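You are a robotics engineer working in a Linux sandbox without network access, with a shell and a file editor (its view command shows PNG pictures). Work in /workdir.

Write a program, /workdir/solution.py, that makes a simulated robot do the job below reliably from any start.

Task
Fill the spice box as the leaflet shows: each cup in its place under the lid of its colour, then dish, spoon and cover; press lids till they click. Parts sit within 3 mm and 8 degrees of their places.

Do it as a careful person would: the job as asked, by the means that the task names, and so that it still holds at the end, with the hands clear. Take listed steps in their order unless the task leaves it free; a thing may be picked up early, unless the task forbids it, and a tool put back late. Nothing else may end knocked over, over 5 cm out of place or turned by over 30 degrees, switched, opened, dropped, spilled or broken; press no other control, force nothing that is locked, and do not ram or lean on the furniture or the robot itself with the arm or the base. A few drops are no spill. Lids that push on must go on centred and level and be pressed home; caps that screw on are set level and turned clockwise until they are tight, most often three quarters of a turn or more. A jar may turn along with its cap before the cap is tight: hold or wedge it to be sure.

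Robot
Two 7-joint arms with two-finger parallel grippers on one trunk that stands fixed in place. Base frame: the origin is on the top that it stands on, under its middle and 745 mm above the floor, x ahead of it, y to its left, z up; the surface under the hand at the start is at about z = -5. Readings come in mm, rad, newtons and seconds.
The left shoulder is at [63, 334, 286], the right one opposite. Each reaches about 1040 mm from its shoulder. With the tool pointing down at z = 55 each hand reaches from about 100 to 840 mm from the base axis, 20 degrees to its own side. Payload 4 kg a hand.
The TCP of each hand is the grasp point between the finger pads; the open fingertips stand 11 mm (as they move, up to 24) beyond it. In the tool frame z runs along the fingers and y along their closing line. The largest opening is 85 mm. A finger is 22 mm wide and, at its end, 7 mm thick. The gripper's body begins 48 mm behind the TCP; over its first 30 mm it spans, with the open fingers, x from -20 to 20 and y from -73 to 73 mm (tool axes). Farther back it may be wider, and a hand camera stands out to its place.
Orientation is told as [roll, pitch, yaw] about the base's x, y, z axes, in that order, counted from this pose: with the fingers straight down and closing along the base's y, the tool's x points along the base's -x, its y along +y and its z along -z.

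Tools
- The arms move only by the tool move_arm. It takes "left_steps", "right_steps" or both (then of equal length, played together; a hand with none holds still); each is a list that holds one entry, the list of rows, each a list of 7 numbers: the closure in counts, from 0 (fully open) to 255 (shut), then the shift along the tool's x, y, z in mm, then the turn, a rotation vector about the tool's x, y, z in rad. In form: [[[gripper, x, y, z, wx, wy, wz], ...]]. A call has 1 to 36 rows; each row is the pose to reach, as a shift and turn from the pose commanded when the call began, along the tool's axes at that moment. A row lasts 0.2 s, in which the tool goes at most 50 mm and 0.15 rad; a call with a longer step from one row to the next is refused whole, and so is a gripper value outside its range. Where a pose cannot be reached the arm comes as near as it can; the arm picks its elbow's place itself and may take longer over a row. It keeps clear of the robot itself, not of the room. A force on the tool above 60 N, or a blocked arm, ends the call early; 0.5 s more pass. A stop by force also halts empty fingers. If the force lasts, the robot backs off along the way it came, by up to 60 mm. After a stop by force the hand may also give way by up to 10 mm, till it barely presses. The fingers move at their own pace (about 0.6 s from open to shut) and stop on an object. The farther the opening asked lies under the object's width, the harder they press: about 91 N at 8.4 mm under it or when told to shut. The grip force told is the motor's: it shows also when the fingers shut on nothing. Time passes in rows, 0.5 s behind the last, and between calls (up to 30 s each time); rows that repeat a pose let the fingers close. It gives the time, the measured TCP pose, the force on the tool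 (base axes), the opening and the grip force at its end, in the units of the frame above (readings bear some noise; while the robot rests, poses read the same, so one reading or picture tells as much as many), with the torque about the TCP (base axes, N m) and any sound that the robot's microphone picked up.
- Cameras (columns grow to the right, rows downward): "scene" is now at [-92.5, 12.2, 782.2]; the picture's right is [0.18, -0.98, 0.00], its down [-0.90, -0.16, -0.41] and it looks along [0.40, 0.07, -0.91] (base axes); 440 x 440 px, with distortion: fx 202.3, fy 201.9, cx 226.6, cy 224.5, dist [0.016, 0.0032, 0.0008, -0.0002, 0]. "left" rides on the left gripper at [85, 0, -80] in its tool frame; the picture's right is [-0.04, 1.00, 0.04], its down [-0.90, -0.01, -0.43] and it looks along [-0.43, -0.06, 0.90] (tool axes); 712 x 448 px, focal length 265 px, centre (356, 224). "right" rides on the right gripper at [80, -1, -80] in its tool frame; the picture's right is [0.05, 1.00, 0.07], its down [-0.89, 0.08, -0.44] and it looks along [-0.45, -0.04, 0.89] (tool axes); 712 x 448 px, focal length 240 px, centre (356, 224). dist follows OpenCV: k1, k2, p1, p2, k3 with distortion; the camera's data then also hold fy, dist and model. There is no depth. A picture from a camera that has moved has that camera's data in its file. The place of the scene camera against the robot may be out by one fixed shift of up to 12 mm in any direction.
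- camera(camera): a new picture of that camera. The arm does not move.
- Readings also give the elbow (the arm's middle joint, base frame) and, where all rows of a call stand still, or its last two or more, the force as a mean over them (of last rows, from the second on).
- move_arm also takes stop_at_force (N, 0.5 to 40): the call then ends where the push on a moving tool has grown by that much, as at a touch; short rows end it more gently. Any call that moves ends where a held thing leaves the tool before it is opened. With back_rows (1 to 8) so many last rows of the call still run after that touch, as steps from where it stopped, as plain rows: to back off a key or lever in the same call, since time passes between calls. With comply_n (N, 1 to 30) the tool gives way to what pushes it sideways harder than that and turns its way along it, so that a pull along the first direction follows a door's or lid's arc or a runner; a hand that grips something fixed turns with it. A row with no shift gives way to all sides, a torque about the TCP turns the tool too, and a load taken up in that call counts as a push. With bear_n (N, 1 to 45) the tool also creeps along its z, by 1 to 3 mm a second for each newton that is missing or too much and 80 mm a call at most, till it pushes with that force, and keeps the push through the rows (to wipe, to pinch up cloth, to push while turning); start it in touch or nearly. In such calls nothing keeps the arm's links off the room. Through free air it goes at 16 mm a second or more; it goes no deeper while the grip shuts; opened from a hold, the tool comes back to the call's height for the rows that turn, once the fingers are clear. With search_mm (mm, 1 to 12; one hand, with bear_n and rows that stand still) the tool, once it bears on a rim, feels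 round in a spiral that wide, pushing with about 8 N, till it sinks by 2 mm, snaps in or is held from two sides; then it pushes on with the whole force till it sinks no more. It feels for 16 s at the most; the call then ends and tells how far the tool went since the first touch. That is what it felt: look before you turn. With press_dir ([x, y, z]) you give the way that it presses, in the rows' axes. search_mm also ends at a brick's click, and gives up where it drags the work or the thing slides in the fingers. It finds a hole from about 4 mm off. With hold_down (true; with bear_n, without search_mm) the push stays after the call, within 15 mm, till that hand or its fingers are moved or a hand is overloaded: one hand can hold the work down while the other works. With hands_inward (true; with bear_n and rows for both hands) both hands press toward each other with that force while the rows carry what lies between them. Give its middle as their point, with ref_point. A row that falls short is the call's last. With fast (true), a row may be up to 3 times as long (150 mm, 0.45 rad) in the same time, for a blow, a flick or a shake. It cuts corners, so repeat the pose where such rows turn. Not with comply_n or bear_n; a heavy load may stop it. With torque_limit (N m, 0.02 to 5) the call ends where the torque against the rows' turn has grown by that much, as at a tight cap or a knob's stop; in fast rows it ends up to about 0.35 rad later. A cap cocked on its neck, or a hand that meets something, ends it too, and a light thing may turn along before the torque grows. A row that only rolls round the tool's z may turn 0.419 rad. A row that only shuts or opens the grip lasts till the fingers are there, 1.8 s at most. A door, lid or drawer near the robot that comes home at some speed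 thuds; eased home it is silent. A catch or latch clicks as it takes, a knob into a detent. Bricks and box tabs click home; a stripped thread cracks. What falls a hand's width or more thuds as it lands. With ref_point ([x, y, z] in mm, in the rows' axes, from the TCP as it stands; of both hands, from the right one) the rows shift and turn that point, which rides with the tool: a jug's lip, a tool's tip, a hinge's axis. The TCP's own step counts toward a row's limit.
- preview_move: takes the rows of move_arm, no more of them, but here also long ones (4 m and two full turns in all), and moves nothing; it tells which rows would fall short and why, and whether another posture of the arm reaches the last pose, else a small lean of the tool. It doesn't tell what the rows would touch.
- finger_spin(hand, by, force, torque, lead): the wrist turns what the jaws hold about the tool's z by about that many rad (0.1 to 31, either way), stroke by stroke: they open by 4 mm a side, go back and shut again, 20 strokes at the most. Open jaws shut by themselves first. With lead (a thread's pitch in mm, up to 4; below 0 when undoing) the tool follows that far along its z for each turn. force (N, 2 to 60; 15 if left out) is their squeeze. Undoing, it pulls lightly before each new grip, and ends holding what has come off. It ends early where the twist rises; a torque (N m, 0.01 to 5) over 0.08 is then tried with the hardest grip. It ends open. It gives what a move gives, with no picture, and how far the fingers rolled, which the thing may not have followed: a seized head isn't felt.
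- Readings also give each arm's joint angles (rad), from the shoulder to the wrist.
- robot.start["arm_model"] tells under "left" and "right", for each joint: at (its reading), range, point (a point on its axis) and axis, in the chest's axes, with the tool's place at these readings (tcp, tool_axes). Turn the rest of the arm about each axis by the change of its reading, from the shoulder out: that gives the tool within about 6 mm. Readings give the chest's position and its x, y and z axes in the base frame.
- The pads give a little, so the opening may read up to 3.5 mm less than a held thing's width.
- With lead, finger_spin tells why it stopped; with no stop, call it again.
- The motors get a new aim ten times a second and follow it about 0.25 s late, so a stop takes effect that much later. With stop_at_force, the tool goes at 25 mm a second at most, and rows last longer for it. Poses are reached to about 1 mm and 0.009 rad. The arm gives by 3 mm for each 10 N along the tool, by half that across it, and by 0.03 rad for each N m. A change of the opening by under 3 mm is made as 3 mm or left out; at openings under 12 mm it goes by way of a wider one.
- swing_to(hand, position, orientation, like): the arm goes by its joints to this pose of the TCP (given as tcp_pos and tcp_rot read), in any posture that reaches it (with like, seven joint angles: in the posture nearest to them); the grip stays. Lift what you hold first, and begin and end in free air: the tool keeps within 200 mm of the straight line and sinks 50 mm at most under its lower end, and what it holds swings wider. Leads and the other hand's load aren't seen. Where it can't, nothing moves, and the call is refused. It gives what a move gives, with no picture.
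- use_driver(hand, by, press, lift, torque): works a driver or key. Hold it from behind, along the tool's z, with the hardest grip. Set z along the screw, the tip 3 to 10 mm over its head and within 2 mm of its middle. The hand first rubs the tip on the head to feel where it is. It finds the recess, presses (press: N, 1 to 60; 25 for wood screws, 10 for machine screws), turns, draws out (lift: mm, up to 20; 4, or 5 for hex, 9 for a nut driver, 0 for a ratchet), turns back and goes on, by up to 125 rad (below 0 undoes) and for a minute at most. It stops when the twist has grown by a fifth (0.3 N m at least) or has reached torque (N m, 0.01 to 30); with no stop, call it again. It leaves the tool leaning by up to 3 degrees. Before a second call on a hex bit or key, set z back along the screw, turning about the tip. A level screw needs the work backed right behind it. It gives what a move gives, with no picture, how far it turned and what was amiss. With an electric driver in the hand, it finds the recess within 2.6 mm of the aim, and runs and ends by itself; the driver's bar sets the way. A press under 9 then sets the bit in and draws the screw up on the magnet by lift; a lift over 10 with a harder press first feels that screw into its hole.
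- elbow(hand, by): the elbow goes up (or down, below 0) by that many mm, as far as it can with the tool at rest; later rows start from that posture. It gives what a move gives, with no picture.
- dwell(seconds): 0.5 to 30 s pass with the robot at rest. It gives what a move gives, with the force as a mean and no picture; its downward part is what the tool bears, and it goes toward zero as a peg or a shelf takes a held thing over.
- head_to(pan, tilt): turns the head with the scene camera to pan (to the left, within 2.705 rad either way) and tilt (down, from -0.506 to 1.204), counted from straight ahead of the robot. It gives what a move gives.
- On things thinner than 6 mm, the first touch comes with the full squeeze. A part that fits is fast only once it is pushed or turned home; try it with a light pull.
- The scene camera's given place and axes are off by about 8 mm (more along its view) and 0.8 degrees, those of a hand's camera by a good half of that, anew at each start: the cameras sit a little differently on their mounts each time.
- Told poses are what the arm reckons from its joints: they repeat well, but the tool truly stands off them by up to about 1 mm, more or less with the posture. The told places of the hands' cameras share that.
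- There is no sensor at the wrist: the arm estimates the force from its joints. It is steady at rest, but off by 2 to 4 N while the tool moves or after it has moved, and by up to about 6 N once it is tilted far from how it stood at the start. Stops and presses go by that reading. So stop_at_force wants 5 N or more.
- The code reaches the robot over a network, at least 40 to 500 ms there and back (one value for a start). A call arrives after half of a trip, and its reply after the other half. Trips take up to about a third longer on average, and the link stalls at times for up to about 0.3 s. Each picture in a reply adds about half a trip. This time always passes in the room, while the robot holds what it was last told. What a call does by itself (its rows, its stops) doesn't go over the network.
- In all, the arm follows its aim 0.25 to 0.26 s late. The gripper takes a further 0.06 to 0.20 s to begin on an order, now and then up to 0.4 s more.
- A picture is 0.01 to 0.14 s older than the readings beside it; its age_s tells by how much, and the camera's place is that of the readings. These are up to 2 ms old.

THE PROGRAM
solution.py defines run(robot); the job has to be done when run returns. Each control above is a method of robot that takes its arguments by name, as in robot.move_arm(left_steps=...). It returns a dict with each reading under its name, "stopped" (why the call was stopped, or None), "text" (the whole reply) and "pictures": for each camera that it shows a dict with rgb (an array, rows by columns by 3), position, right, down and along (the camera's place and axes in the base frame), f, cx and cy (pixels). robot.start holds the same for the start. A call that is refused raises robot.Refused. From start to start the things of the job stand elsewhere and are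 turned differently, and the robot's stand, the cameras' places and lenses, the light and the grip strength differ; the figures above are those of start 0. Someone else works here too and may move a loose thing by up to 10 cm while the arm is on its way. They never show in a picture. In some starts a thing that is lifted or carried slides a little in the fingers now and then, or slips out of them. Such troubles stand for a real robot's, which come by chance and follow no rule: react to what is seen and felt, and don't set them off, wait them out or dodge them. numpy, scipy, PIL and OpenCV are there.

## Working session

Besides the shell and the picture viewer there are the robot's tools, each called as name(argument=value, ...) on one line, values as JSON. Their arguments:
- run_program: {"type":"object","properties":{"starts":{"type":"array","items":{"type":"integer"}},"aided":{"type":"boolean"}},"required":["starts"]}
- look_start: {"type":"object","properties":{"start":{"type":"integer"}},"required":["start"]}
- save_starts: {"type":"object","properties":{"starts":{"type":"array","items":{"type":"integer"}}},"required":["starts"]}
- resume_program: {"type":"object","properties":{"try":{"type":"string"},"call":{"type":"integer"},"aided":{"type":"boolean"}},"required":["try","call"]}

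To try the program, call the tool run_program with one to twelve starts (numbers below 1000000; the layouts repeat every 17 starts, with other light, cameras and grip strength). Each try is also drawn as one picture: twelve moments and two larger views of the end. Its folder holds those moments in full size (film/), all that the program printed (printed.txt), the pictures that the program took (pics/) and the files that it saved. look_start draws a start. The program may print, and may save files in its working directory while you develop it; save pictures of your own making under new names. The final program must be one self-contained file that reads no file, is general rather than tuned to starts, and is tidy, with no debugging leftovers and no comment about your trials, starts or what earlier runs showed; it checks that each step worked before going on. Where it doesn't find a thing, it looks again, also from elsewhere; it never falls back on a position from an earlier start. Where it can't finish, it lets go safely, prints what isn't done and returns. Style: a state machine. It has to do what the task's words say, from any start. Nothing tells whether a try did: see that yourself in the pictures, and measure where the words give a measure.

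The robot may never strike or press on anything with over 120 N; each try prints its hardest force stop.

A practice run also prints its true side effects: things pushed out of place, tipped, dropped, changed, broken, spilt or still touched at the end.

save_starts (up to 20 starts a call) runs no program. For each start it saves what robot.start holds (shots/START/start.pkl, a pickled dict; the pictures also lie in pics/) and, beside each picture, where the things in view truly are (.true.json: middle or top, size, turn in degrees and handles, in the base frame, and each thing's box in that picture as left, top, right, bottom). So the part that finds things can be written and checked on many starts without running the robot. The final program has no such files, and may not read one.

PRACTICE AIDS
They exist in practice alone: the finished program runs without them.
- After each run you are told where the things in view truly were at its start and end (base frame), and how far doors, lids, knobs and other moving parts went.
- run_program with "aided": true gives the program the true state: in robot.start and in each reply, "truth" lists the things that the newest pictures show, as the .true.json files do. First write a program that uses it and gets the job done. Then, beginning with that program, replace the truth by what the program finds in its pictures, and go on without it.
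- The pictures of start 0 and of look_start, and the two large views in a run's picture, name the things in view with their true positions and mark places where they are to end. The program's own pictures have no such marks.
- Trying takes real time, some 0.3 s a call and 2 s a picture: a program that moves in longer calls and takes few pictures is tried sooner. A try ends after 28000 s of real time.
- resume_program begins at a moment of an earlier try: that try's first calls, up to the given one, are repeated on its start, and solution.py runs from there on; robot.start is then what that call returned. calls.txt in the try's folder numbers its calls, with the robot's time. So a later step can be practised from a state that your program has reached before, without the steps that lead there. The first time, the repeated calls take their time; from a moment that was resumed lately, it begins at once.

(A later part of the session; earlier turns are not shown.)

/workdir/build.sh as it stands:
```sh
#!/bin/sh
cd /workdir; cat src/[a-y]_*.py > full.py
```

```bash
cd /workdir && cat src/j_plan.py; cat util.py t24.py t25.py exp4.py
```

```text
# ---------------------------------------------------------------- planning a transfer

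Stance = namedtuple("Stance", "cost tool drop", defaults=[0.0])
Transfer = namedtuple("Transfer", "part arm grip pick put drop fitting cost")


def cheapest(options):
    return min(options, key=lambda option: option.cost, default=None)


def backed_off(tool, by):
    """A pose drawn back as nearly upward as the planes of the pads allow."""
    return shifted(tool, by * unit(UP - tool[:3, 1] * tool[2, 1]))


def aligned(frame, part):
    """The part's pose; for a round one, turned about its axis to lie nearest to the given frame."""
    return pose(part.centre, turn_between(frame[:3, 2], part.frame[:3, 2]) @ frame[:3, :3]) if part.ROUND else part.frame


class Planner:
    """Chooses the arm, the grip and the poses for moving a part: to its place, or else to a free spot on the way."""

    def __init__(self, pilot):
        self.pilot, self.bench, self.arms = pilot, pilot.bench, pilot.rig.arms
        self.failed = []

    def overlook(self, tool, part):
        """The pose from which the hand sees both what it holds and where it will set that down."""
        return shifted(tool, UP * (self.bench.ceiling - part.beads()[:, 2].min()) - 30 * heading(bearing(tool[:3, 0])))

    def stances(self, arm, part, grip, putting):
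        """The clear poses, cheapest first, in which an arm takes or leaves a part that stands like this one."""
        axes = part.frame[:3, :3]
        spins = [turn(UP * (bearing(axes[2]) + k * np.pi / 12)) for k in range(24)] if part.ROUND else [np.eye(3)]
        tools = [pose(part.centre, spin @ axes if putting else axes @ spin) @ grip.tool for spin in spins]
        tools = [tool for tool in tools if tool[2, 2] < -0.45 and abs(tool[2, 1]) < 0.45 and arm.slack(tool) > 0]
        if not tools:
            return []
        solids = self.pilot.solids(arm, skip=[part.name])
        solids = [s for s in solids if not isinstance(s, Drum) or s.distance(part.centre) < 220]
        screens = [known.solids()[0] for name, known in self.bench.parts.items() if name != part.name]
        hand = arm.hand_beads(grip.release if putting else grip.opening)
        rim = part.place(circle(part.RADIUS, 0, 16)[:, :3])
        drops = range(0, 18, 2) if putting and grip.for_fitting and isinstance(part, Cup) else [0]
        found = []
        for tool in tools:
            above = self.overlook(tool, part) if putting else backed_off(tool, HOVER)
            ease = min(arm.ease(tool), arm.ease(above))
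            room = self.pilot.margin(arm, [above], hand, solids) if ease > 0 else 0
            for drop in drops if room > 4 else ():
                lowest = backed_off(tool, drop + (0.5 if drop else 3))
                margin = self.pilot.margin(arm, [lowest, backed_off(lowest, 20)], hand, solids)
                if margin >= 1:
                    cost = grip.risk + 3 / min(margin, 12) + 20 / room + 15 / (ease + 5) + 0.1 * drop + 2 * abs(tool[2, 1])
                    cost += 0.2 * abs(arm.to_polar(tool)[5]) + 3 * hidden(rim, apply(above, arm.camera[:3, 3]), screens).mean()
                    cost += 3 * sum(flat_distance(tool[:3, 3], bad[:3, 3]) < 20 and angle_between(tool, bad) < 0.5
                                    for bad in self.failed)
                    found.append(Stance(cost, tool, drop))
                    break
        return sorted(found, key=lambda stance: stance.cost)

    def transfers(self, part, picks, goal, fitting, extra_cost=0.0):
        """The ways to bring a part, from one of these picks, to stand like goal."""
        for (arm, grip), takes in picks.items():
            puts = self.stances(arm, goal, grip, True) if takes else []
            for take, put in itertools.product(takes[:10], puts[:10]):
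                roll = abs(arm.to_polar(take.tool)[5] - arm.to_polar(put.tool)[5])
                cost = take.cost + put.cost + (0.15 + np.hypot(*put.tool[:2, 2])) * roll + 0.7 * self.pilot.is_home(arm)
                yield Transfer(part, arm, grip, take.tool, put.tool, put.drop, fitting, cost + extra_cost)

    def free_spots(self, part):
        """Points of the board or the top before it, well clear of all else; those on the part's way to the tin first."""
        board, solids = self.bench.board, self.bench.solids([part.name]) + TRUNK
        reach = np.ptp(part.at(pose()).beads()[:, 0]) / 2 + 15 * part.is_toppled
        space = np.concatenate([circle(r, 4, 24)[:, :3] for r in np.arange(reach + 25, 0, -16)])
        shunned = [part.centre] + [bad[:3, 3] for bad in self.failed]
        spots = []
        for point in level_grid(board.frame, np.arange(-300, 130, 25), np.arange(-500, 501, 25)).reshape(-1, 3):
            inset = board.inset(point)
            point = point - UP * BOARD_THICK * (inset < 0)
            if (abs(inset) > reach + 8 and all(flat_distance(point, other) > 50 for other in shunned)
                    and clearance(beads(space + point, 3), solids) > 0):
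                spots.append(point)
        return sorted(spots, key=lambda spot: flat_distance(spot, part.centre) + flat_distance(spot, self.bench.tin.centre))

    def picks(self, part, fitting):
        return {(arm, grip): self.stances(arm, part, grip, False)
                for arm in self.arms for grip in part.grips() if grip.for_fitting or not fitting}

    def to_place(self, part, picks):
        return cheapest(self.transfers(part, picks, part.at(self.bench.place_of(part)), True))

    def to_free_spot(self, part, picks):
        """A transfer to a spot where a hand can take the part, righting it on the way if need be.

        If the part is due, it must be possible to fit it from there, and the cost of that is counted in.
        """
        upright = levelled(part.frame, 0)[:3, :3]
        tilted = [turn([0, sign * tilt, 0]) for tilt in part.TILTS for sign in (1, -1)]
        spots = self.free_spots(part) if any(picks.values()) else []
        for spot in spots[:10] + spots[10:160:3]:
            relay = cheapest(transfer for axes in (tilted if part.is_toppled else [upright])
                             for transfer in self.transfers(part, picks, part.resting(spot, axes), False, 8 * tilt_of(axes)))
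            there = part.resting(spot, upright)
            next_picks = self.picks(there, True) if relay else {}
            if part.name not in self.bench.undone()[0] and any(next_picks.values()):
                return relay
            if any(next_picks.values()) and (onward := self.to_place(there, next_picks)):
                return relay._replace(cost=relay.cost + onward.cost)
        return None

    def plan(self, part):
        """The next transfer that gets a part nearer to being fitted, or None."""
        direct = self.to_place(part, self.picks(part, True))
        if direct and direct.cost < PLAIN_COST:
            return direct
        return cheapest(filter(None, [direct, self.to_free_spot(part, self.picks(part, False))]))

    def nudge(self, part):
        """A way to take hold of a fitted part where it stands, or None."""
        return cheapest(Transfer(part, arm, grip, takes[0].tool, None, 0, True, takes[0].cost)
                        for (arm, grip), takes in self.picks(part, True).items() if takes)

    def make_room(self, part):
        """A transfer that takes a loose neighbour away from a part, or None."""
        for name, other in self.bench.parts.items():
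            if name not in ["tin", part.name] + self.bench.fitted and clearance(part.beads(), other.solids()) < 40:
                transfer = self.to_free_spot(other, self.picks(other, False))
                if transfer:
                    return transfer
        return None
import pickle,json,numpy as np,cv2
def truth(s):
    th={}
    for c in ['scene','left','right']:
        for t in json.load(open(f'/workdir/shots/{s}/pics/000_{c}.true.json'))['things']: th[t['name']]=t
    return th
def start(s): return pickle.load(open(f'/workdir/shots/{s}/start.pkl','rb'))
def mont(ims,cols=2,out='/workdir/tmp/a.png',scale=1.0):
    ims=[cv2.imread(i) if isinstance(i,str) else i for i in ims]
    h=max(i.shape[0] for i in ims); w=max(i.shape[1] for i in ims)
    rows=(len(ims)+cols-1)//cols
    M=np.zeros((rows*h,cols*w,3),np.uint8)
    for k,i in enumerate(ims):
        if i.ndim==2: i=np.dstack([i]*3)
        M[k//cols*h:k//cols*h+i.shape[0],k%cols*w:k%cols*w+i.shape[1]]=i
    if scale!=1: M=cv2.resize(M,None,fx=scale,fy=scale,interpolation=cv2.INTER_CUBIC if scale>1 else cv2.INTER_AREA)
    cv2.imwrite(out,M)
np.set_printoptions(suppress=True,linewidth=200)
def log(run):
    L=pickle.load(open(f'/workdir/runs/{run}/log.pkl','rb'))
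    for n,kw,r in L:
        for p in (r.get('pictures') or {}).values(): p['rgb']=cv2.imdecode(p['rgb'],-1)
    return L
RUNS=['013_start4','013_start6','013_start7','013_start14','013_start20','014_start0','014_start1','014_start5','014_start8','014_start13','014_start33']
def load(run,F):
    import types
    L=log(run); rig=F.Rig(types.SimpleNamespace(start=L[0][2])); T={}; views=[]; pads=[]
    for a in rig.arms:
        v=F.View(L[0][2]['pictures'][a.side],a.mount,a.pose); P=F.Pads(a.read('width')); F.seat_camera(P,v); pads.append((P,v))
    end=False
    for n,kw,r in L:
        if 'left_tcp_pos' in r: rig.readings=r
        for t in r.get('truth') or []: T[t['name']]=t
        end|=n=='head_to'
        for a in rig.arms:
            if a.side in (r.get('pictures') or {}) and not end: views.append(a.look(r['pictures'][a.side]))
    return L,rig,views,pads,T
def short(n):
    w=n.split()
    if w[-1] in('cup','lid'): return w[0]+' '+w[-1]
    return w[-1]
def crop(F,v,shape,size=260,pad=1.25,draw=True):
    c=shape.outline(v); px,sh=v.sees(shape.place(c[:,:3],v)); lo,hi=px.min(0),px.max(0); m=(lo+hi)/2; k=size/(pad*(hi-lo).max())
    im=cv2.warpAffine(v.rgb[...,::-1],np.array([[k,0,size/2-k*m[0]],[0,k,size/2-k*m[1]]]),(size,size),flags=cv2.INTER_CUBIC)
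    if draw:
        for p in px[sh]: cv2.circle(im,tuple(np.round((p-m)*k+size/2).astype(int)),1,(255,0,255),-1)
    return im
def true_centre(F,n,t,s):
    K={'cup':F.Cup,'lid':F.Lid,'tin':F.Tin,'dish':F.Dish,'cover':F.Cover,'spoon':F.Spoon}.get(n.split()[-1])
    return K, (np.array(t['centre'])+[0,0,(K.FOOT-K.TOP)/2*s] if K else None)
def surveyed(run,F):
    L,rig,views,pads,T=load(run,F)
    rig.readings=L[0][2]; board,q=F.find_board(rig.look(L[0][2]['pictures']['scene']))
    job=F.Job.__new__(F.Job); job.rig=rig; job.bench=b=F.Bench(board); job.pilot=F.Pilot(rig,b); job.planner=F.Planner(job.pilot); job.pad_views=pads
    for a in rig.arms: job.pilot.choose_home(a)
    job.views=views[:2]; job.tour=lambda s:views[2:-1]; job.pilot.look_at=lambda *a,**k:views[-1]; job.setbacks=0
    job.survey(); job.read_leaflet(); T={**truth(int(run.split('start')[1])),**T}
    return job,b,views,T
def sub(path, old, new):
    s=open(path).read(); assert s.count(old)==1,(path,old,s.count(old)); open(path,'w').write(s.replace(old,new))
def restore(run,n,F,name=None):
    import types
    L=log(run); S=[s for s in pickle.load(open(f'/workdir/runs/{run}/snap.pkl','rb')) if s['n']<=n and name in (None,s['name'])][-1]
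    job=F.Job(types.SimpleNamespace(start=L[0][2])); rig=job.rig
    b=job.bench=F.Bench(F.Board(0,0,0)); b.board.values[:]=S['board']; b.leaflet=F.Leaflet((0,0,0),0); b.leaflet.values[:]=S['leaflet']; b.size.values[:]=S['size']
    b.bearings,b.last_seen,b.fitted=S['bearings'],S['last'],S['fitted']
    mk=lambda K,c,f: getattr(F,K)(b.size,colour=c).at(f)
    b.parts={k:mk(*v) for k,v in S['parts'].items()}
    for a,w,v in zip(rig.arms,S['whites'],S['arms']): a.mount.values[:],a.home,a.aim,a.opening,a.load=v; b.whites[a.mount]=w
    job.pilot=F.Pilot(rig,b); job.planner=F.Planner(job.pilot); job.planner.failed=S['failed']; t=S['transfer']
    if t:
        g=F.Grip.__new__(F.Grip); g.__dict__=t[4]; p=mk(*t[:3]); job.transfer=F.Transfer(b.parts.get(p.name,p),rig.arms[t[3]],g,*t[5:])
        if S['hold'] is not None: job.hold=F.Hold(job.part,g,S['hold'])
    def at(i): rig.readings=[r for _,_,r in L[:i+1] if 'left_tcp_pos' in r][-1]
    def view(i):
        while not L[i][2].get('pictures'): i+=1
        at(i); (c,p),=L[i][2]['pictures'].items(); v=b.note(rig.arms[c=='right'].look(p)); v.truth={short(t['name']):t for t in L[i][2].get('truth') or []}; v.i=i; at(n); return v
    at(n); return job,b,view,L
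def between(path,a,b,new):
    s=open(path).read(); i=s.index(a); j=s.index(b,i) if b else len(s); open(path,'w').write(s[:i]+new+s[j:])
from util import *
import full as F,sys
from full import *
def cases(run,kind,ns=None):
    SN=pickle.load(open(f'runs/{run}/snap.pkl','rb')); job,b,view,L=restore(run,SN[3]['n'],F)
    for S,N in zip(SN,SN[1:]):
        if S['name']=='approach' and S['transfer'][0]==kind and (tilt_of(S['transfer'][2])>0.8 if ns is None else S['n'] in ns):
            mk=lambda K,c,f: getattr(F,K)(b.size,colour=c).at(f)
            b.parts={k:mk(*v) for k,v in S['parts'].items()}; p=mk(*S['transfer'][:3]); b.parts[p.name]=p; v=view(S['n']+1)
            if v.i<=N['n']: yield S['n'],b,p,v,(mk(*N['transfer'][:3]) if N['transfer'] else p),[view(i) for i in [i for i in range(S['n']+1) if L[i][2].get('pictures')][-2:]]
if __name__=='__main__':
    ims=[]
    for run,kind,ns in (('024_start10','Cup',(366,395,421,654,733,829,610,680)),('024_start7','Lid',(877,892,906,732))):
        for n,b,p,v,q,old in cases(run,kind,ns):
            ims+=[crop(F,v,q,200,1.4,False),crop(F,v,q,200,1.4)]; cv2.putText(ims[-2],str(n),(3,14),0,.5,(255,255,255),1)
            if kind=='Lid':
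                ql,t=locate(p,[v],6.0); print(n,round(ql,2),b.colour_gaps(t).round(2))
    mont(ims,8)
from t24 import *
def other_end(c): return c.at(pose(c.place(-UP*c.FOOT),c.frame[:3,:3]*[1,-1,-1]))
def contrast(c,v):
    eye=c.local(v.eye); out=[]
    near=faces(circle(25),eye*[0.35,0.35,1])
    for ok,a,b in ((near,circle(24.7,-1.8),circle(25,-7)),(np.full(48,elevation(eye)>0.3),circle(23.4,-0.7),circle(12,0))):
        (pa,sa),(pb,sb)=(v.sees(c.place(x[:,:3]),c) for x in (a,b)); m=ok&sa&sb
        g=np.log(sample(v.smooth,pa)[m]+15)-np.log(sample(v.smooth,pb)[m]+15)
        out.append(np.mean(np.linalg.norm(g-0.75*g.mean(1,keepdims=True),axis=1)) if m.sum()>5 else np.nan)
    return np.array(out)
if __name__=='__main__':
  np.set_printoptions(precision=2,nanstr='-')
  for run in ('024_start7','024_start10','024_start12'):
    for n,b,p,v,q,old in cases(run,'Cup'):
        print(run[9:],n,q.colour[:3],round(np.degrees(tilt_of(q.frame))),*[f'{contrast(q,w)}{contrast(other_end(q),w)}'.replace('0.','.').replace('  ',' ') for w in [v]+old])
  R={}
  for run in ('022_start0','022_start5','022_start9','022_start13','022_start16','022_start11','021_start1','021_start3','021_start6'):
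    for n,b,p,v,q,old in cases(run,'Cup',range(999)): R.setdefault(q.colour,[]).append(contrast(q,v)[1])
  for k in R: print(k,np.sort(R[k]))


def _topple(job, name, tilts, final):
    b, P = job.bench, job.planner; part = b.parts[name]; s = part.scale
    grips = turning_grips(25 * s, -17 * s if isinstance(part, Cup) else -3)
    if isinstance(part, Lid) and not part.is_toppled:
        grips = [Grip(UP * 2.5 + 4 * pointing_down(0, l)[:, 2] * [1, 1, 0], pointing_down(0, l), 50 * s, 12, False) for l in (0.9, 1.0, 1.08)]
    picks = {(a, g): P.stances(a, part, g, False) for a in P.arms for g in grips}
    for spot in P.free_spots(part)[:60:3]:
        t = cheapest(t for tilt in tilts for sg in (1, -1) for t in P.transfers(part, picks, part.resting(spot, turn([0, sg * tilt, 0])), False, -8 * tilt))
        if t: break
    else: print('#no topple', name, any(picks.values())); return False
    job.transfer = t; job.hover()
    if not part.is_toppled: b.confirm(part, b.note(job.arm.look()))
    else: job.arm.look()
    job.grasp(); job.carry(); job.arm.look(); job.line_up(); job.set_down(); job.release(); job.setbacks = 0
    z = part.frame[:3, 2]; R = turn(unit(np.cross(UP, z)) * (final - tilt_of(part.frame))) @ part.frame[:3, :3]
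    low = part.beads()[np.argmin(part.beads()[:, 2]), :3]
    c = low + (R @ part.frame[:3, :3].T) @ (part.centre - low)
    b.parts[name] = part.at(pose(c, R)); job.arm.look(); print('#toppled', name, len(ROBOT.log), _true(part), c)
    return True
def _sabotage(job):
    done = []
    for kind, plans in (('cup', [[((np.pi / 2,), np.pi / 2)]] * 2 + [[((np.pi / 2,), np.pi / 2), ((2.6, 2.9), np.pi - 1e-3)]]), ('lid', [[((1.7, 1.8, 1.9), 2.54)]] * 2 + [[((1.7, 1.8, 1.9), 2.54), ((3.13,), 3.13)]])):
        names = [f'{c} {kind}' for c in np.random.RandomState(int(abs(job.bench.tin.centre[1]) / 20)).permutation(COLOURS)]
        for plan in plans:
            while names:
                name = names.pop()
                try:
                    if name in job.bench.parts and _topple(job, name, *plan[0]):
                        done.append(name)
                        for p in plan[1:]: _topple(job, name, *p)
                        break
                except Setback as e:
                    print('Setback', e); job.hold = None; job.arm.load = job.arm.load[:0]; job.let_go(); job.recover()
    return done
_ch = Job.choose
def choose(job):
    if not hasattr(job, '_done'):
        job._done = []; job._done = _sabotage(job); job.planner.failed.clear(); job.setbacks = 0
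        for name in job._done:
            if name in job.bench.parts: job.bench.forget(name)
        print('#sabotaged', job._done, len(ROBOT.log))
    if len(job.bench.fitted) >= 14: return job.withdraw
    return _ch(job)
Job.choose = choose
```

```bash
cd /workdir && cat src/k_job.py
```

```text
# ---------------------------------------------------------------- the job

class Job:
    """The state machine: each state is a method that does one thing, checks it, and returns the next state."""

    def __init__(self, robot):
        self.rig = Rig(robot)
        self.bench = self.pilot = self.planner = None
        self.pad_views, self.views = [], []
        self.transfer = self.hold = self.seat = None
        self.drop = 0.0
        self.not_found = set()
        self.setbacks = self.tries = 0
        self.nudges = Counter()
        self.cups_measured = False

    def run(self):
        state = self.prepare
        while state:
            try:
                state = state()
            except (Setback, self.rig.robot.Refused) as trouble:
                print(f"Setback in {state.__name__}: {trouble}")
                self.setbacks += 1
                state = self.recover if self.setbacks < MOST_SETBACKS + 2 * MOST_TRIES else self.report

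    @property
    def arm(self):
        return self.transfer.arm

    @property
    def part(self):
        return self.transfer.part

    # -------- getting to know the bench

    def prepare(self):
        """Finds how the hands' cameras sit and where the board lies, and clears the arms away."""
        board, clearness = find_board(self.rig.look())
        if clearness < 0.3:
            self.rig.call("head_to", pan=(0.0, 0.5, -0.5)[self.setbacks % 3], tilt=1.0)
            raise Setback("the board is not to be seen")
        self.bench = Bench(board)
        self.pilot = Pilot(self.rig, self.bench)
        self.planner = Planner(self.pilot)
        for arm in self.rig.arms:
            picture = self.rig.robot.start["pictures"][arm.side]
            self.pad_views.append((Pads(arm.read("width")), View(picture, arm.mount, arm.pose)))
            seat_camera(*self.pad_views[-1])
            self.views.append(arm.look(picture))
            self.pilot.choose_home(arm)
        return self.survey

    def tour(self, spots):
        """Views from above of these spots of the board's frame, and of the board's middle."""
        frame, views = self.bench.board.frame, []
        for arm in self.rig.arms:
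            for spot in apply(frame, [(x, y, 0) for x, y in spots]):
                if flat_distance(spot, arm.shoulder) < flat_distance(spot, self.rig.other(arm).shoulder):
                    views.append(self.pilot.look_at(spot, 330, arms=[arm]))
            for roll, y in ((-1.3, 90), (1.3, -90)):
                views.append(self.pilot.look_at(apply(frame, (20, y, 30)), 300, arms=[arm], roll=roll))
        return [view for view in views if view]

    def survey(self):
        """Looks over the bench, and finds the tin, the scale of the set, and the leaflet."""
        bench, frame = self.bench, self.bench.board.frame
        self.views = views = self.views[:2] + self.tour(SURVEY_SPOTS)
        ahead = self.pilot.look_at(apply(frame, (290, -30, 160)), 290, frame[:3, :3] @ [0.75, 0, -0.66])
        tin = gauge_tin(bench.board, bench.size, views)
        self.calibrate([(tin, view) for view in best_views(tin, views, 9)], (8, 6, 5, 4, 3, 3, 2, 2, 1.4, 1))
        if support(tin, best_views(tin, views)) < Tin.LEAST_SUPPORT:
            raise Setback("the tin is not to be seen")
        board = refine_board(bench.board, tin.centre[2] - Tin.FOOT * tin.scale, views)
        views += filter(None, [ahead])
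        clearness, leaflet = find_leaflet(board, views[:2] + views[-2:])
        whites = {arm.mount: paper_white(leaflet, [view for view in views if view.mount is arm.mount])
                  for arm in self.rig.arms}
        if clearness < 0.4 or any(white is None for white in whites.values()):
            raise Setback("the leaflet is not to be seen")
        bench.board, bench.leaflet, bench.whites, bench.parts = board, leaflet, whites, {"tin": tin}
        bench.take_stock(views, bench.plan_of(*SURVEY_REGION))
        self.calibrate([(part, view) for part in bench.parts.values() for view in best_views(part, views, 6)], (2, 1.4, 1, 1))
        return self.read_leaflet

    def calibrate(self, pairs, reaches):
        """Fits parts to views together with the scale of the set and the seats of the hands' cameras."""
        fit(pairs + self.pad_views * 3, reaches, [self.bench.size] + [arm.mount for arm in self.rig.arms])

    def study(self, drawing, read):
        """Reads a drawing from the newest view; if that fails, from views that are aimed at it."""
        leaflet = self.bench.leaflet
        for distance in (None, 300, 240):
            if distance:
                self.views += filter(None, [self.pilot.look_at(leaflet.place((*drawing, 0)), distance, -leaflet.frame[:3, 2])])
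            view = self.views[-1]
            fit([(leaflet, seen) for seen in self.views[:2] + [view] * 3], (4, 2, 1.4))
            white = paper_white(leaflet, [view])
            in_sight = view.sees(leaflet.place(circle(36, 0, 24)[:, :3] + (*drawing, 0)))[1].all()
            if in_sight and white is not None and (reading := read(leaflet, view, white)):
                return reading
        raise Setback("the leaflet can't be read")

    def read_leaflet(self):
        """Reads where each colour belongs, and which way the spoon is to point."""
        angles = self.study(DRAWN_LIDS, read_ring) | self.study(DRAWN_SPOON, read_spoon)
        right = bearing(self.bench.leaflet.frame[:3, 0])
        self.bench.bearings = {name: None if angle is None else angle + right for name, angle in angles.items()}
        return self.choose

    def look_round(self, point, distance):
        """Views of a point from two sides, which change from setback to setback."""
        rolls = wrap(np.array([-1.0, 1.0]) + 0.8 * self.setbacks)
        return [view for roll in rolls if (view := self.pilot.look_at(point, distance, roll=roll))]

    def search_box(self):
        """Finds the box again."""
        self.bench.find_box(self.look_round(self.bench.tin.centre, 300))
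        if self.bench.box_lost:
            raise Setback("the box is not to be seen")
        return self.choose

    def sought(self):
        return [name for name in self.bench.missing() if name not in self.not_found]

    def search(self):
        """Looks for the missing parts round where they were last: on the top, then on what stands there."""
        bench = self.bench
        for name in self.sought():
            if name in bench.last_seen and name not in bench.parts:
                x, y, _ = apply(inverse(bench.board.frame), bench.last_seen[name])
                views = self.look_round(apply(bench.board.frame, (x, y, 20)), 290)
                for level in (-4, 12, 26, 40, 58, 74):
                    if views and name not in bench.parts:
                        bench.take_stock(views, bench.plan_of((x - 230, x + 230), (y - 230, y + 230), level), True)
        return self.search_widely if self.sought() else self.choose

    def search_widely(self):
        """Looks for the missing parts all over the bench, then along its ends."""
        views = []
        for spots, region in ((SURVEY_SPOTS, SURVEY_REGION), (OUTER_SPOTS, OUTER_REGION)):
            views += self.tour(spots)
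            self.bench.take_stock(views, self.bench.plan_of(*region), True)
            if not self.sought():
                return self.choose
        self.not_found = set(self.bench.missing())
        self.setbacks += 3
        raise Setback(f"not to be seen: {', '.join(self.bench.missing())}")

    # -------- moving one part

    def choose(self):
        """Plans the next transfer of the first step that is not done."""
        bench, self.transfer = self.bench, None
        if not bench.undone() or self.setbacks > MOST_SETBACKS:
            return self.withdraw
        if not bench.bearings:
            return self.read_leaflet if bench.leaflet else self.survey
        if bench.box_lost:
            return self.search_box
        if self.sought():
            return self.search
        step = bench.undone()[0]
        if step == ["dish"] and not self.cups_measured:
            return self.measure_cups
        for top in sorted(bench.cup_tops(), key=lambda top: -np.linalg.norm(bench.cup_error(top))):
            limit = NUDGE_LIMIT if step == ["dish"] else PLACE_LIMIT if step[0].endswith("cup") else np.inf
            if np.linalg.norm(bench.cup_error(top)) > limit and self.nudges[top.name] < MOST_NUDGES:
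                self.nudges[top.name] += 1
                self.transfer = self.planner.nudge(top)
                if self.transfer:
                    return self.nudge
        for plan, name in itertools.product((self.planner.plan, self.planner.make_room), step):
            self.transfer = plan(bench.parts[name]) if name in bench.parts else None
            if self.transfer:
                return self.approach
        self.not_found -= set(step)
        for name in set(step) & set(bench.parts):
            bench.forget(name)
        raise Setback(f"no hand can get at the {step[0]}")

    def hover(self):
        arm, pick = self.arm, self.transfer.pick
        arm.opening = self.transfer.grip.opening
        if not self.pilot.travel(arm, backed_off(pick, HOVER), [pick]):
            self.planner.failed.append(pick)
            raise Setback(f"the {arm.side} arm finds no way to the {self.part.name}")

    def approach(self):
        """Goes over the part and looks whether it is still there."""
        part, before = self.part, self.part.frame
        self.hover()
        if not self.bench.confirm(part, self.bench.note(self.arm.look())):
            self.bench.forget(part.name)
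            raise Setback(f"the {part.name} is no longer where it was")
        if np.linalg.norm(part.centre - before[:3, 3]) > 6 or angle_between(before, aligned(before, part)) > 0.15:
            raise Setback(f"the {part.name} lies a little differently")
        return self.grasp

    def feel_to(self, goal, step, leeway):
        """Moves slowly till the hand is there or touches something; tells whether it came within leeway of the goal.

        The force reading wavers, so an early touch is felt for a second time.
        """
        way = unit(goal[:3, 3] - self.arm.aim[:3, 3])
        for _ in range(2):
            self.arm.go(goal, step, stop_at_force=TOUCH_FORCE)
            if (goal[:3, 3] - self.arm.pose[:3, 3]) @ way <= leeway:
                return True
        return False

    def is_holding(self):
        width = self.transfer.grip.width
        return max(width - 4, 2.5) < self.arm.read("width") < width + 2.5

    def take_hold(self):
        """Lowers the fingers round the grip, shuts them and checks the width."""
        arm, part, grip = self.arm, self.part, self.transfer.grip
        tool = aligned(self.transfer.pick @ inverse(grip.tool), part) @ grip.tool
        near = backed_off(tool, 20)
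        came_near = arm.follow(straight(arm.aim, near, 16) + [near])
        arm.trim()
        if not (came_near and self.feel_to(backed_off(tool, -grip.sink), 2.5, 1.5 * grip.sink + 2.5)):
            raise Setback(f"the fingers met something on their way to the {part.name}")
        arm.set_opening(0)
        if not self.is_holding():
            raise Setback(f"the fingers shut to {arm.read('width')} mm on the {part.name}")

    def let_go(self):
        """Opens the fingers and draws them up."""
        arm = self.arm
        arm.set_opening(self.transfer.grip.release)
        clear, away = (backed_off(arm.aim, height) for height in (14, 75))
        arm.follow(straight(arm.aim, clear, 7)[:-1] + straight(clear, away, 22) + [away])

    def grasp(self):
        """Takes the part and lifts it a little."""
        arm, part = self.arm, self.part
        self.bench.forget(part.name)
        self.planner.failed.append(self.transfer.pick)
        self.take_hold()
        self.planner.failed.pop()
        self.hold, self.tries = Hold(part, self.transfer.grip), 0
        arm.load = part.at(self.hold.frame).beads()
        if not arm.go(backed_off(arm.aim, 15), 8):
            raise Setback(f"the {part.name} did not come up: {self.rig.readings['stopped']}")
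        return self.carry

    def carry(self):
        """Brings the part over where it is to go."""
        arm, put = self.arm, self.transfer.put
        if not self.pilot.travel(arm, self.planner.overlook(put, self.part.at(put @ self.hold.frame)), [put]):
            self.planner.failed.append(put)
            raise Setback(f"the {arm.side} arm finds no way with the {self.part.name}")
        return self.sight

    def sight(self):
        """Sees how the part sits in the fingers, and where the box stands."""
        arm, part, hold = self.arm, self.part, self.hold
        view = self.bench.note(arm.look())
        if not self.is_holding() or (fit_hold(hold, view) < LEAST_HOLD_SUPPORT and self.transfer.fitting):
            raise Setback(f"the {part.name} is not seen in the fingers")
        arm.load = part.at(hold.frame).beads()
        view.hide_solid(apply(view.tool, arm.load[:, :3]))
        if self.transfer.fitting and not self.bench.confirm_box(view):
            self.bench.find_box([view])
            raise Setback("the box is no longer where it was")
        if hold.has_slid:
            raise Setback(f"the {part.name} has slid in the fingers")
        return self.line_up

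    def line_up(self):
        """Lowers the part to just over where it is to rest, keeping off the tin's wall."""
        arm, part, bench, fitting = self.arm, self.part, self.bench, self.transfer.fitting
        planned = self.transfer.put @ inverse(self.transfer.grip.tool)
        goal = part.at(bench.aim_for(part) if fitting else planned)
        self.seat = aligned(planned, goal) @ inverse(self.hold.frame)
        self.drop = self.transfer.drop and self.transfer.drop - self.hold.values[1]
        entry = shifted(self.seat, UP * (part.DIP * part.scale + 5))
        inward = (bench.tin.centre - goal.centre) * [0.1, 0.1, 0] * fitting
        over = shifted(entry, inward + UP * max(0.0, arm.aim[2, 3] - entry[2, 3]))
        if not arm.follow(through([arm.aim, over, shifted(entry, inward), entry], 14) + [entry]):
            raise Setback(f"the {part.name} was stopped over its place: {self.rig.readings['stopped']}")
        arm.trim()
        return self.press if fitting and part.CLICKS else self.set_down

    def set_down(self):
        """Lowers the part till it rests; where the fingers have no room beside a cup, till they are over the rims."""
        past = -self.drop if self.drop else 2.5
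        if not self.feel_to(shifted(self.seat, -UP * past), 2.2, max(past, 0) + 6) and self.is_holding():
            self.planner.failed.append(self.transfer.put)
            raise Setback(f"the {self.part.name} met something over its place")
        return self.release

    def press(self):
        """Sets a lid on and pushes, harder step by step and against the arm's sideways give, till it clicks."""
        arm, unloaded = self.arm, self.arm.read("ft_force")[2]
        self.rig.sounds = ""
        if not self.feel_to(shifted(self.seat, -UP * 2), 2.2, self.part.DIP * self.part.scale + 4):
            raise Setback(f"the {self.part.name} met something over its place")
        start, touch, depth, give = arm.aim, arm.pose[:3, 3], 0.0, np.zeros(3)
        while not self.rig.heard_click() and arm.read("ft_force")[2] - unloaded < PRESS_FORCE and depth < 28:
            depth += 2.5
            arm.follow([shifted(start, -(UP + give) * (depth - lag)) for lag in (1.2, 0, 0)])
            give += (arm.pose[:3, 3] - touch) * [1, 1, 0] / depth
        arm.go(shifted(start, UP * (arm.pose[2, 3] - start[2, 3])), 5)
        if not self.rig.heard_click():
            raise Setback(f"the {self.part.name} does not click")
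        return self.release

    def release(self):
        """Leaves the part where it rests."""
        arm, part = self.arm, self.part
        part.frame, part.views = shifted(arm.pose @ self.hold.frame, -UP * self.drop), []
        self.bench.parts[part.name] = part
        self.hold, arm.load = None, arm.load[:0]
        self.let_go()
        if self.transfer.fitting:
            return self.inspect
        if tilt_of(part.frame) > 0.2:
            self.bench.forget(part.name)
        self.setbacks += 1
        return self.choose

    def inspect(self):
        """Looks whether the part sits in its place."""
        bench, part = self.bench, self.part
        view = bench.note(self.arm.look())
        if part.RADIUS < Tin.INNER:
            bench.confirm_box(view)
        part.frame = levelled(part.frame, bench.place_of(part)[2, 3])
        seen = refit_level(part, [view])
        if not part.CLICKS and not (seen and bench.in_place(part, 6 if isinstance(part, Cup) else PLACE_LIMIT)):
            bench.forget(part.name)
            raise Setback(f"the {part.name} is not seen in its place")
        bench.fitted.append(part.name)
        self.setbacks = 0
        self.planner.failed.clear()
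        return self.choose

    def measure_cups(self):
        """Measures from two sides where the closed cups stand, before the dish hides them."""
        bench, errors = self.bench, {}
        for view in self.look_round(bench.tin.centre, 190):
            if not bench.confirm_box(view):
                raise Setback("the box is no longer where it was")
            for lid in bench.cup_tops():
                if refit_level(lid, [view]):
                    errors.setdefault(lid, []).append(bench.cup_error(lid))
        for lid, seen in errors.items():
            lid.frame = shifted(lid.frame, np.mean(seen, axis=0) - bench.cup_error(lid))
        bench.follow_ring()
        self.cups_measured = True
        return self.choose

    def nudge(self):
        """Slides a cup that stands off its place into it."""
        bench, top = self.bench, self.part
        self.cups_measured = False
        self.hover()
        if not bench.confirm_box(bench.note(self.arm.look())):
            raise Setback("the box is no longer where it was")
        self.take_hold()
        self.feel_to(shifted(self.arm.aim, -bench.cup_error(top)), 1, np.inf)
        top.frame = shifted(top.frame, -bench.cup_error(top))
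        self.let_go()
        bench.confirm_box(bench.note(self.arm.look()))
        return self.choose

    # -------- trouble and the end

    def lose_hold(self):
        self.bench.last_seen[self.part.name] = (self.arm.pose @ self.hold.frame)[:3, 3]
        self.hold, self.arm.load = None, self.arm.load[:0]

    def recover(self):
        """Finds out whether the hand still holds its part, and backs off."""
        if self.bench is None:
            return self.prepare
        if self.transfer:
            self.rig.call("dwell", seconds=0.5)
            if self.hold and not self.is_holding():
                self.lose_hold()
            if not self.hold:
                self.arm.set_opening(max(self.arm.opening, self.arm.read("width") + 6 * (self.arm.opening == 0)))
        for arm in self.rig.arms:
            self.pilot.rise(arm)
        return self.rethink if self.hold else self.choose

    def rethink(self):
        """A part that is still held gets two more tries at its place; then it is put aside for a new grip."""
        self.tries += 1
        self.hold = Hold(self.part, self.hold.as_grip())
        held = {(self.arm, self.hold.grip): [Stance(0.0, self.arm.aim)]}
        again = self.tries < 3 and self.transfer.fitting and not self.bench.box_lost
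        onward = (again and self.planner.to_place(self.part, held)) or self.planner.to_free_spot(self.part, held)
        if not onward or self.tries > MOST_TRIES:
            return self.lay_down
        self.transfer = onward
        return self.carry

    def lay_down(self):
        """Lowers what is held till it rests, and lets go."""
        lowest = carried(self.arm.aim, self.arm.load)[:, 2].min()
        self.feel_to(shifted(self.arm.aim, UP * (self.bench.board.values[2] - BOARD_THICK - 3 - lowest)), 3, 14)
        self.lose_hold()
        self.let_go()
        return self.choose

    def withdraw(self):
        """Takes the hands away."""
        for arm in self.rig.arms:
            self.pilot.rise(arm)
            self.pilot.park(arm)
        return self.report

    def report(self):
        undone = sum(self.bench.undone(), []) if self.bench else ["all parts"]
        print(f"Not fitted: {', '.join(undone)}." if undone else "The spice box is filled and closed.")


def run(robot):
    Job(robot).run()
```

```bash
cd /workdir && sh build.sh && python t24.py && python t25.py
```

```text
732 0.35 [0.63 0.68 0.48 0.19 0.72 0.65 0.41]
877 0.4 [1.21 1.11 0.58 0.62 0.19 1.22 0.43]
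892 0.3 [1.17 1.07 0.53 0.59 0.21 1.18 0.39]
906 0.09 [1.07 1.   0.46 0.51 0.26 1.09 0.3 ]
7 323 yel 90 [.74  -][.09  -] [ -  -][ -  -] [ -  -][ -  -]
7 375 red 180 [.28  -][.19 .22] [ -  -][ -  -] [.03  -][ -  -]
7 396 red 90 [.66 .56][.64  -] [.61  -][.22  -] [.62  -][.22  -]
7 432 gre 90 [ -  -][.34  -] [ -  -][ -  -] [ -  -][  - .25]
7 461 gre 90 [.45 .26][.12  -] [.32  -][.16  -] [.25  -][.04  -]
10 335 yel 180 [.28  -][.27 .25] [ -  -][ -  -] [ -  -][ -  -]
10 366 yel 90 [.19  -][.53  -] [.27  -][.3  -] [.27  -][.31  -]
10 446 yel 180 [ -  -][  - .13] [ -  -][  - .18] [.04  -][.2 .14]
10 468 yel 90 [.53  -][.11  -] [.47  -][.04  -] [.51  -][.08  -]
10 584 blu 90 [.58  -][.1  -] [ -  -][ -  -] [  - .26][ -  -]
10 610 blu 90 [.61  -][.05  -] [.49  -][.24  -] [.47  -][.1  -]
10 654 ora 90 [.05 .12][.59  -] [ -  -][ -  -] [ -  -][ -  -]
10 680 ora 160 [ -  -][  - .08] [ -  -][ - .1] [.02  -][.2 .09]
10 689 ora 163 [ -  -][  - .21] [.02  -][.09 .17] [ -  -][  - .18]
10 696 ora 180 [ -  -][  - .13] [ -  -][  - .14] [ -  -][  - .09]
10 702 ora 180 [ -  -][  - .12] [ -  -][  - .07] [ -  -][  - .12]
10 733 ora 90 [  - .15][ -  -] [.33  -][.39  -] [.11  -][.3  -]
10 801 ora 180 [ -  -][  - .14] [.02  -][.14 .16] [ -  -][  - .11]
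10 829 ora 90 [.2 .25][.41  -] [.26  -][.46  -] [.14  -][.45  -]
12 401 red 90 [.67  -][.11  -] [ -  -][ -  -] [ -  -][ -  -]
12 439 gre 90 [.38 .14][.25  -] [ -  -][ -  -] [ -  -][ -  -]
12 518 ora 90 [  - .29][ -  -] [ -  -][ -  -] [ -  -][ -  -]
12 557 bla 180 [ -  -][  - .15] [ -  -][ -  -] [ -  -][ -  -]
12 680 bla 90 [.37 .3 ][.06  -] [.3  -][.16  -] [.27  -][.07  -]
yellow [0.03 0.58 0.7  0.7  0.73 0.75 0.75 0.79 0.8  0.85 0.97 1.03]
red [0.49 0.6  0.66 0.66 0.67 0.68 0.69 0.72 0.73 0.78 0.86]
green [0.06 0.2  0.2  0.2  0.25 0.26 0.32 0.34 0.35 0.36 0.36 0.37 0.48]
white [0.16 0.17 0.21 0.22 0.22 0.23 0.29 0.33 0.34]
blue [0.28 0.33 0.34 0.37 0.37 0.39 0.41 0.41 0.42]
orange [0.18 0.21 0.24 0.3  0.31 0.34 0.34 0.36 0.36 0.38 0.38 0.46 0.52]
black [0.36 0.37 0.39 0.4  0.4  0.41 0.42 0.44 0.45 0.45 0.48]
```

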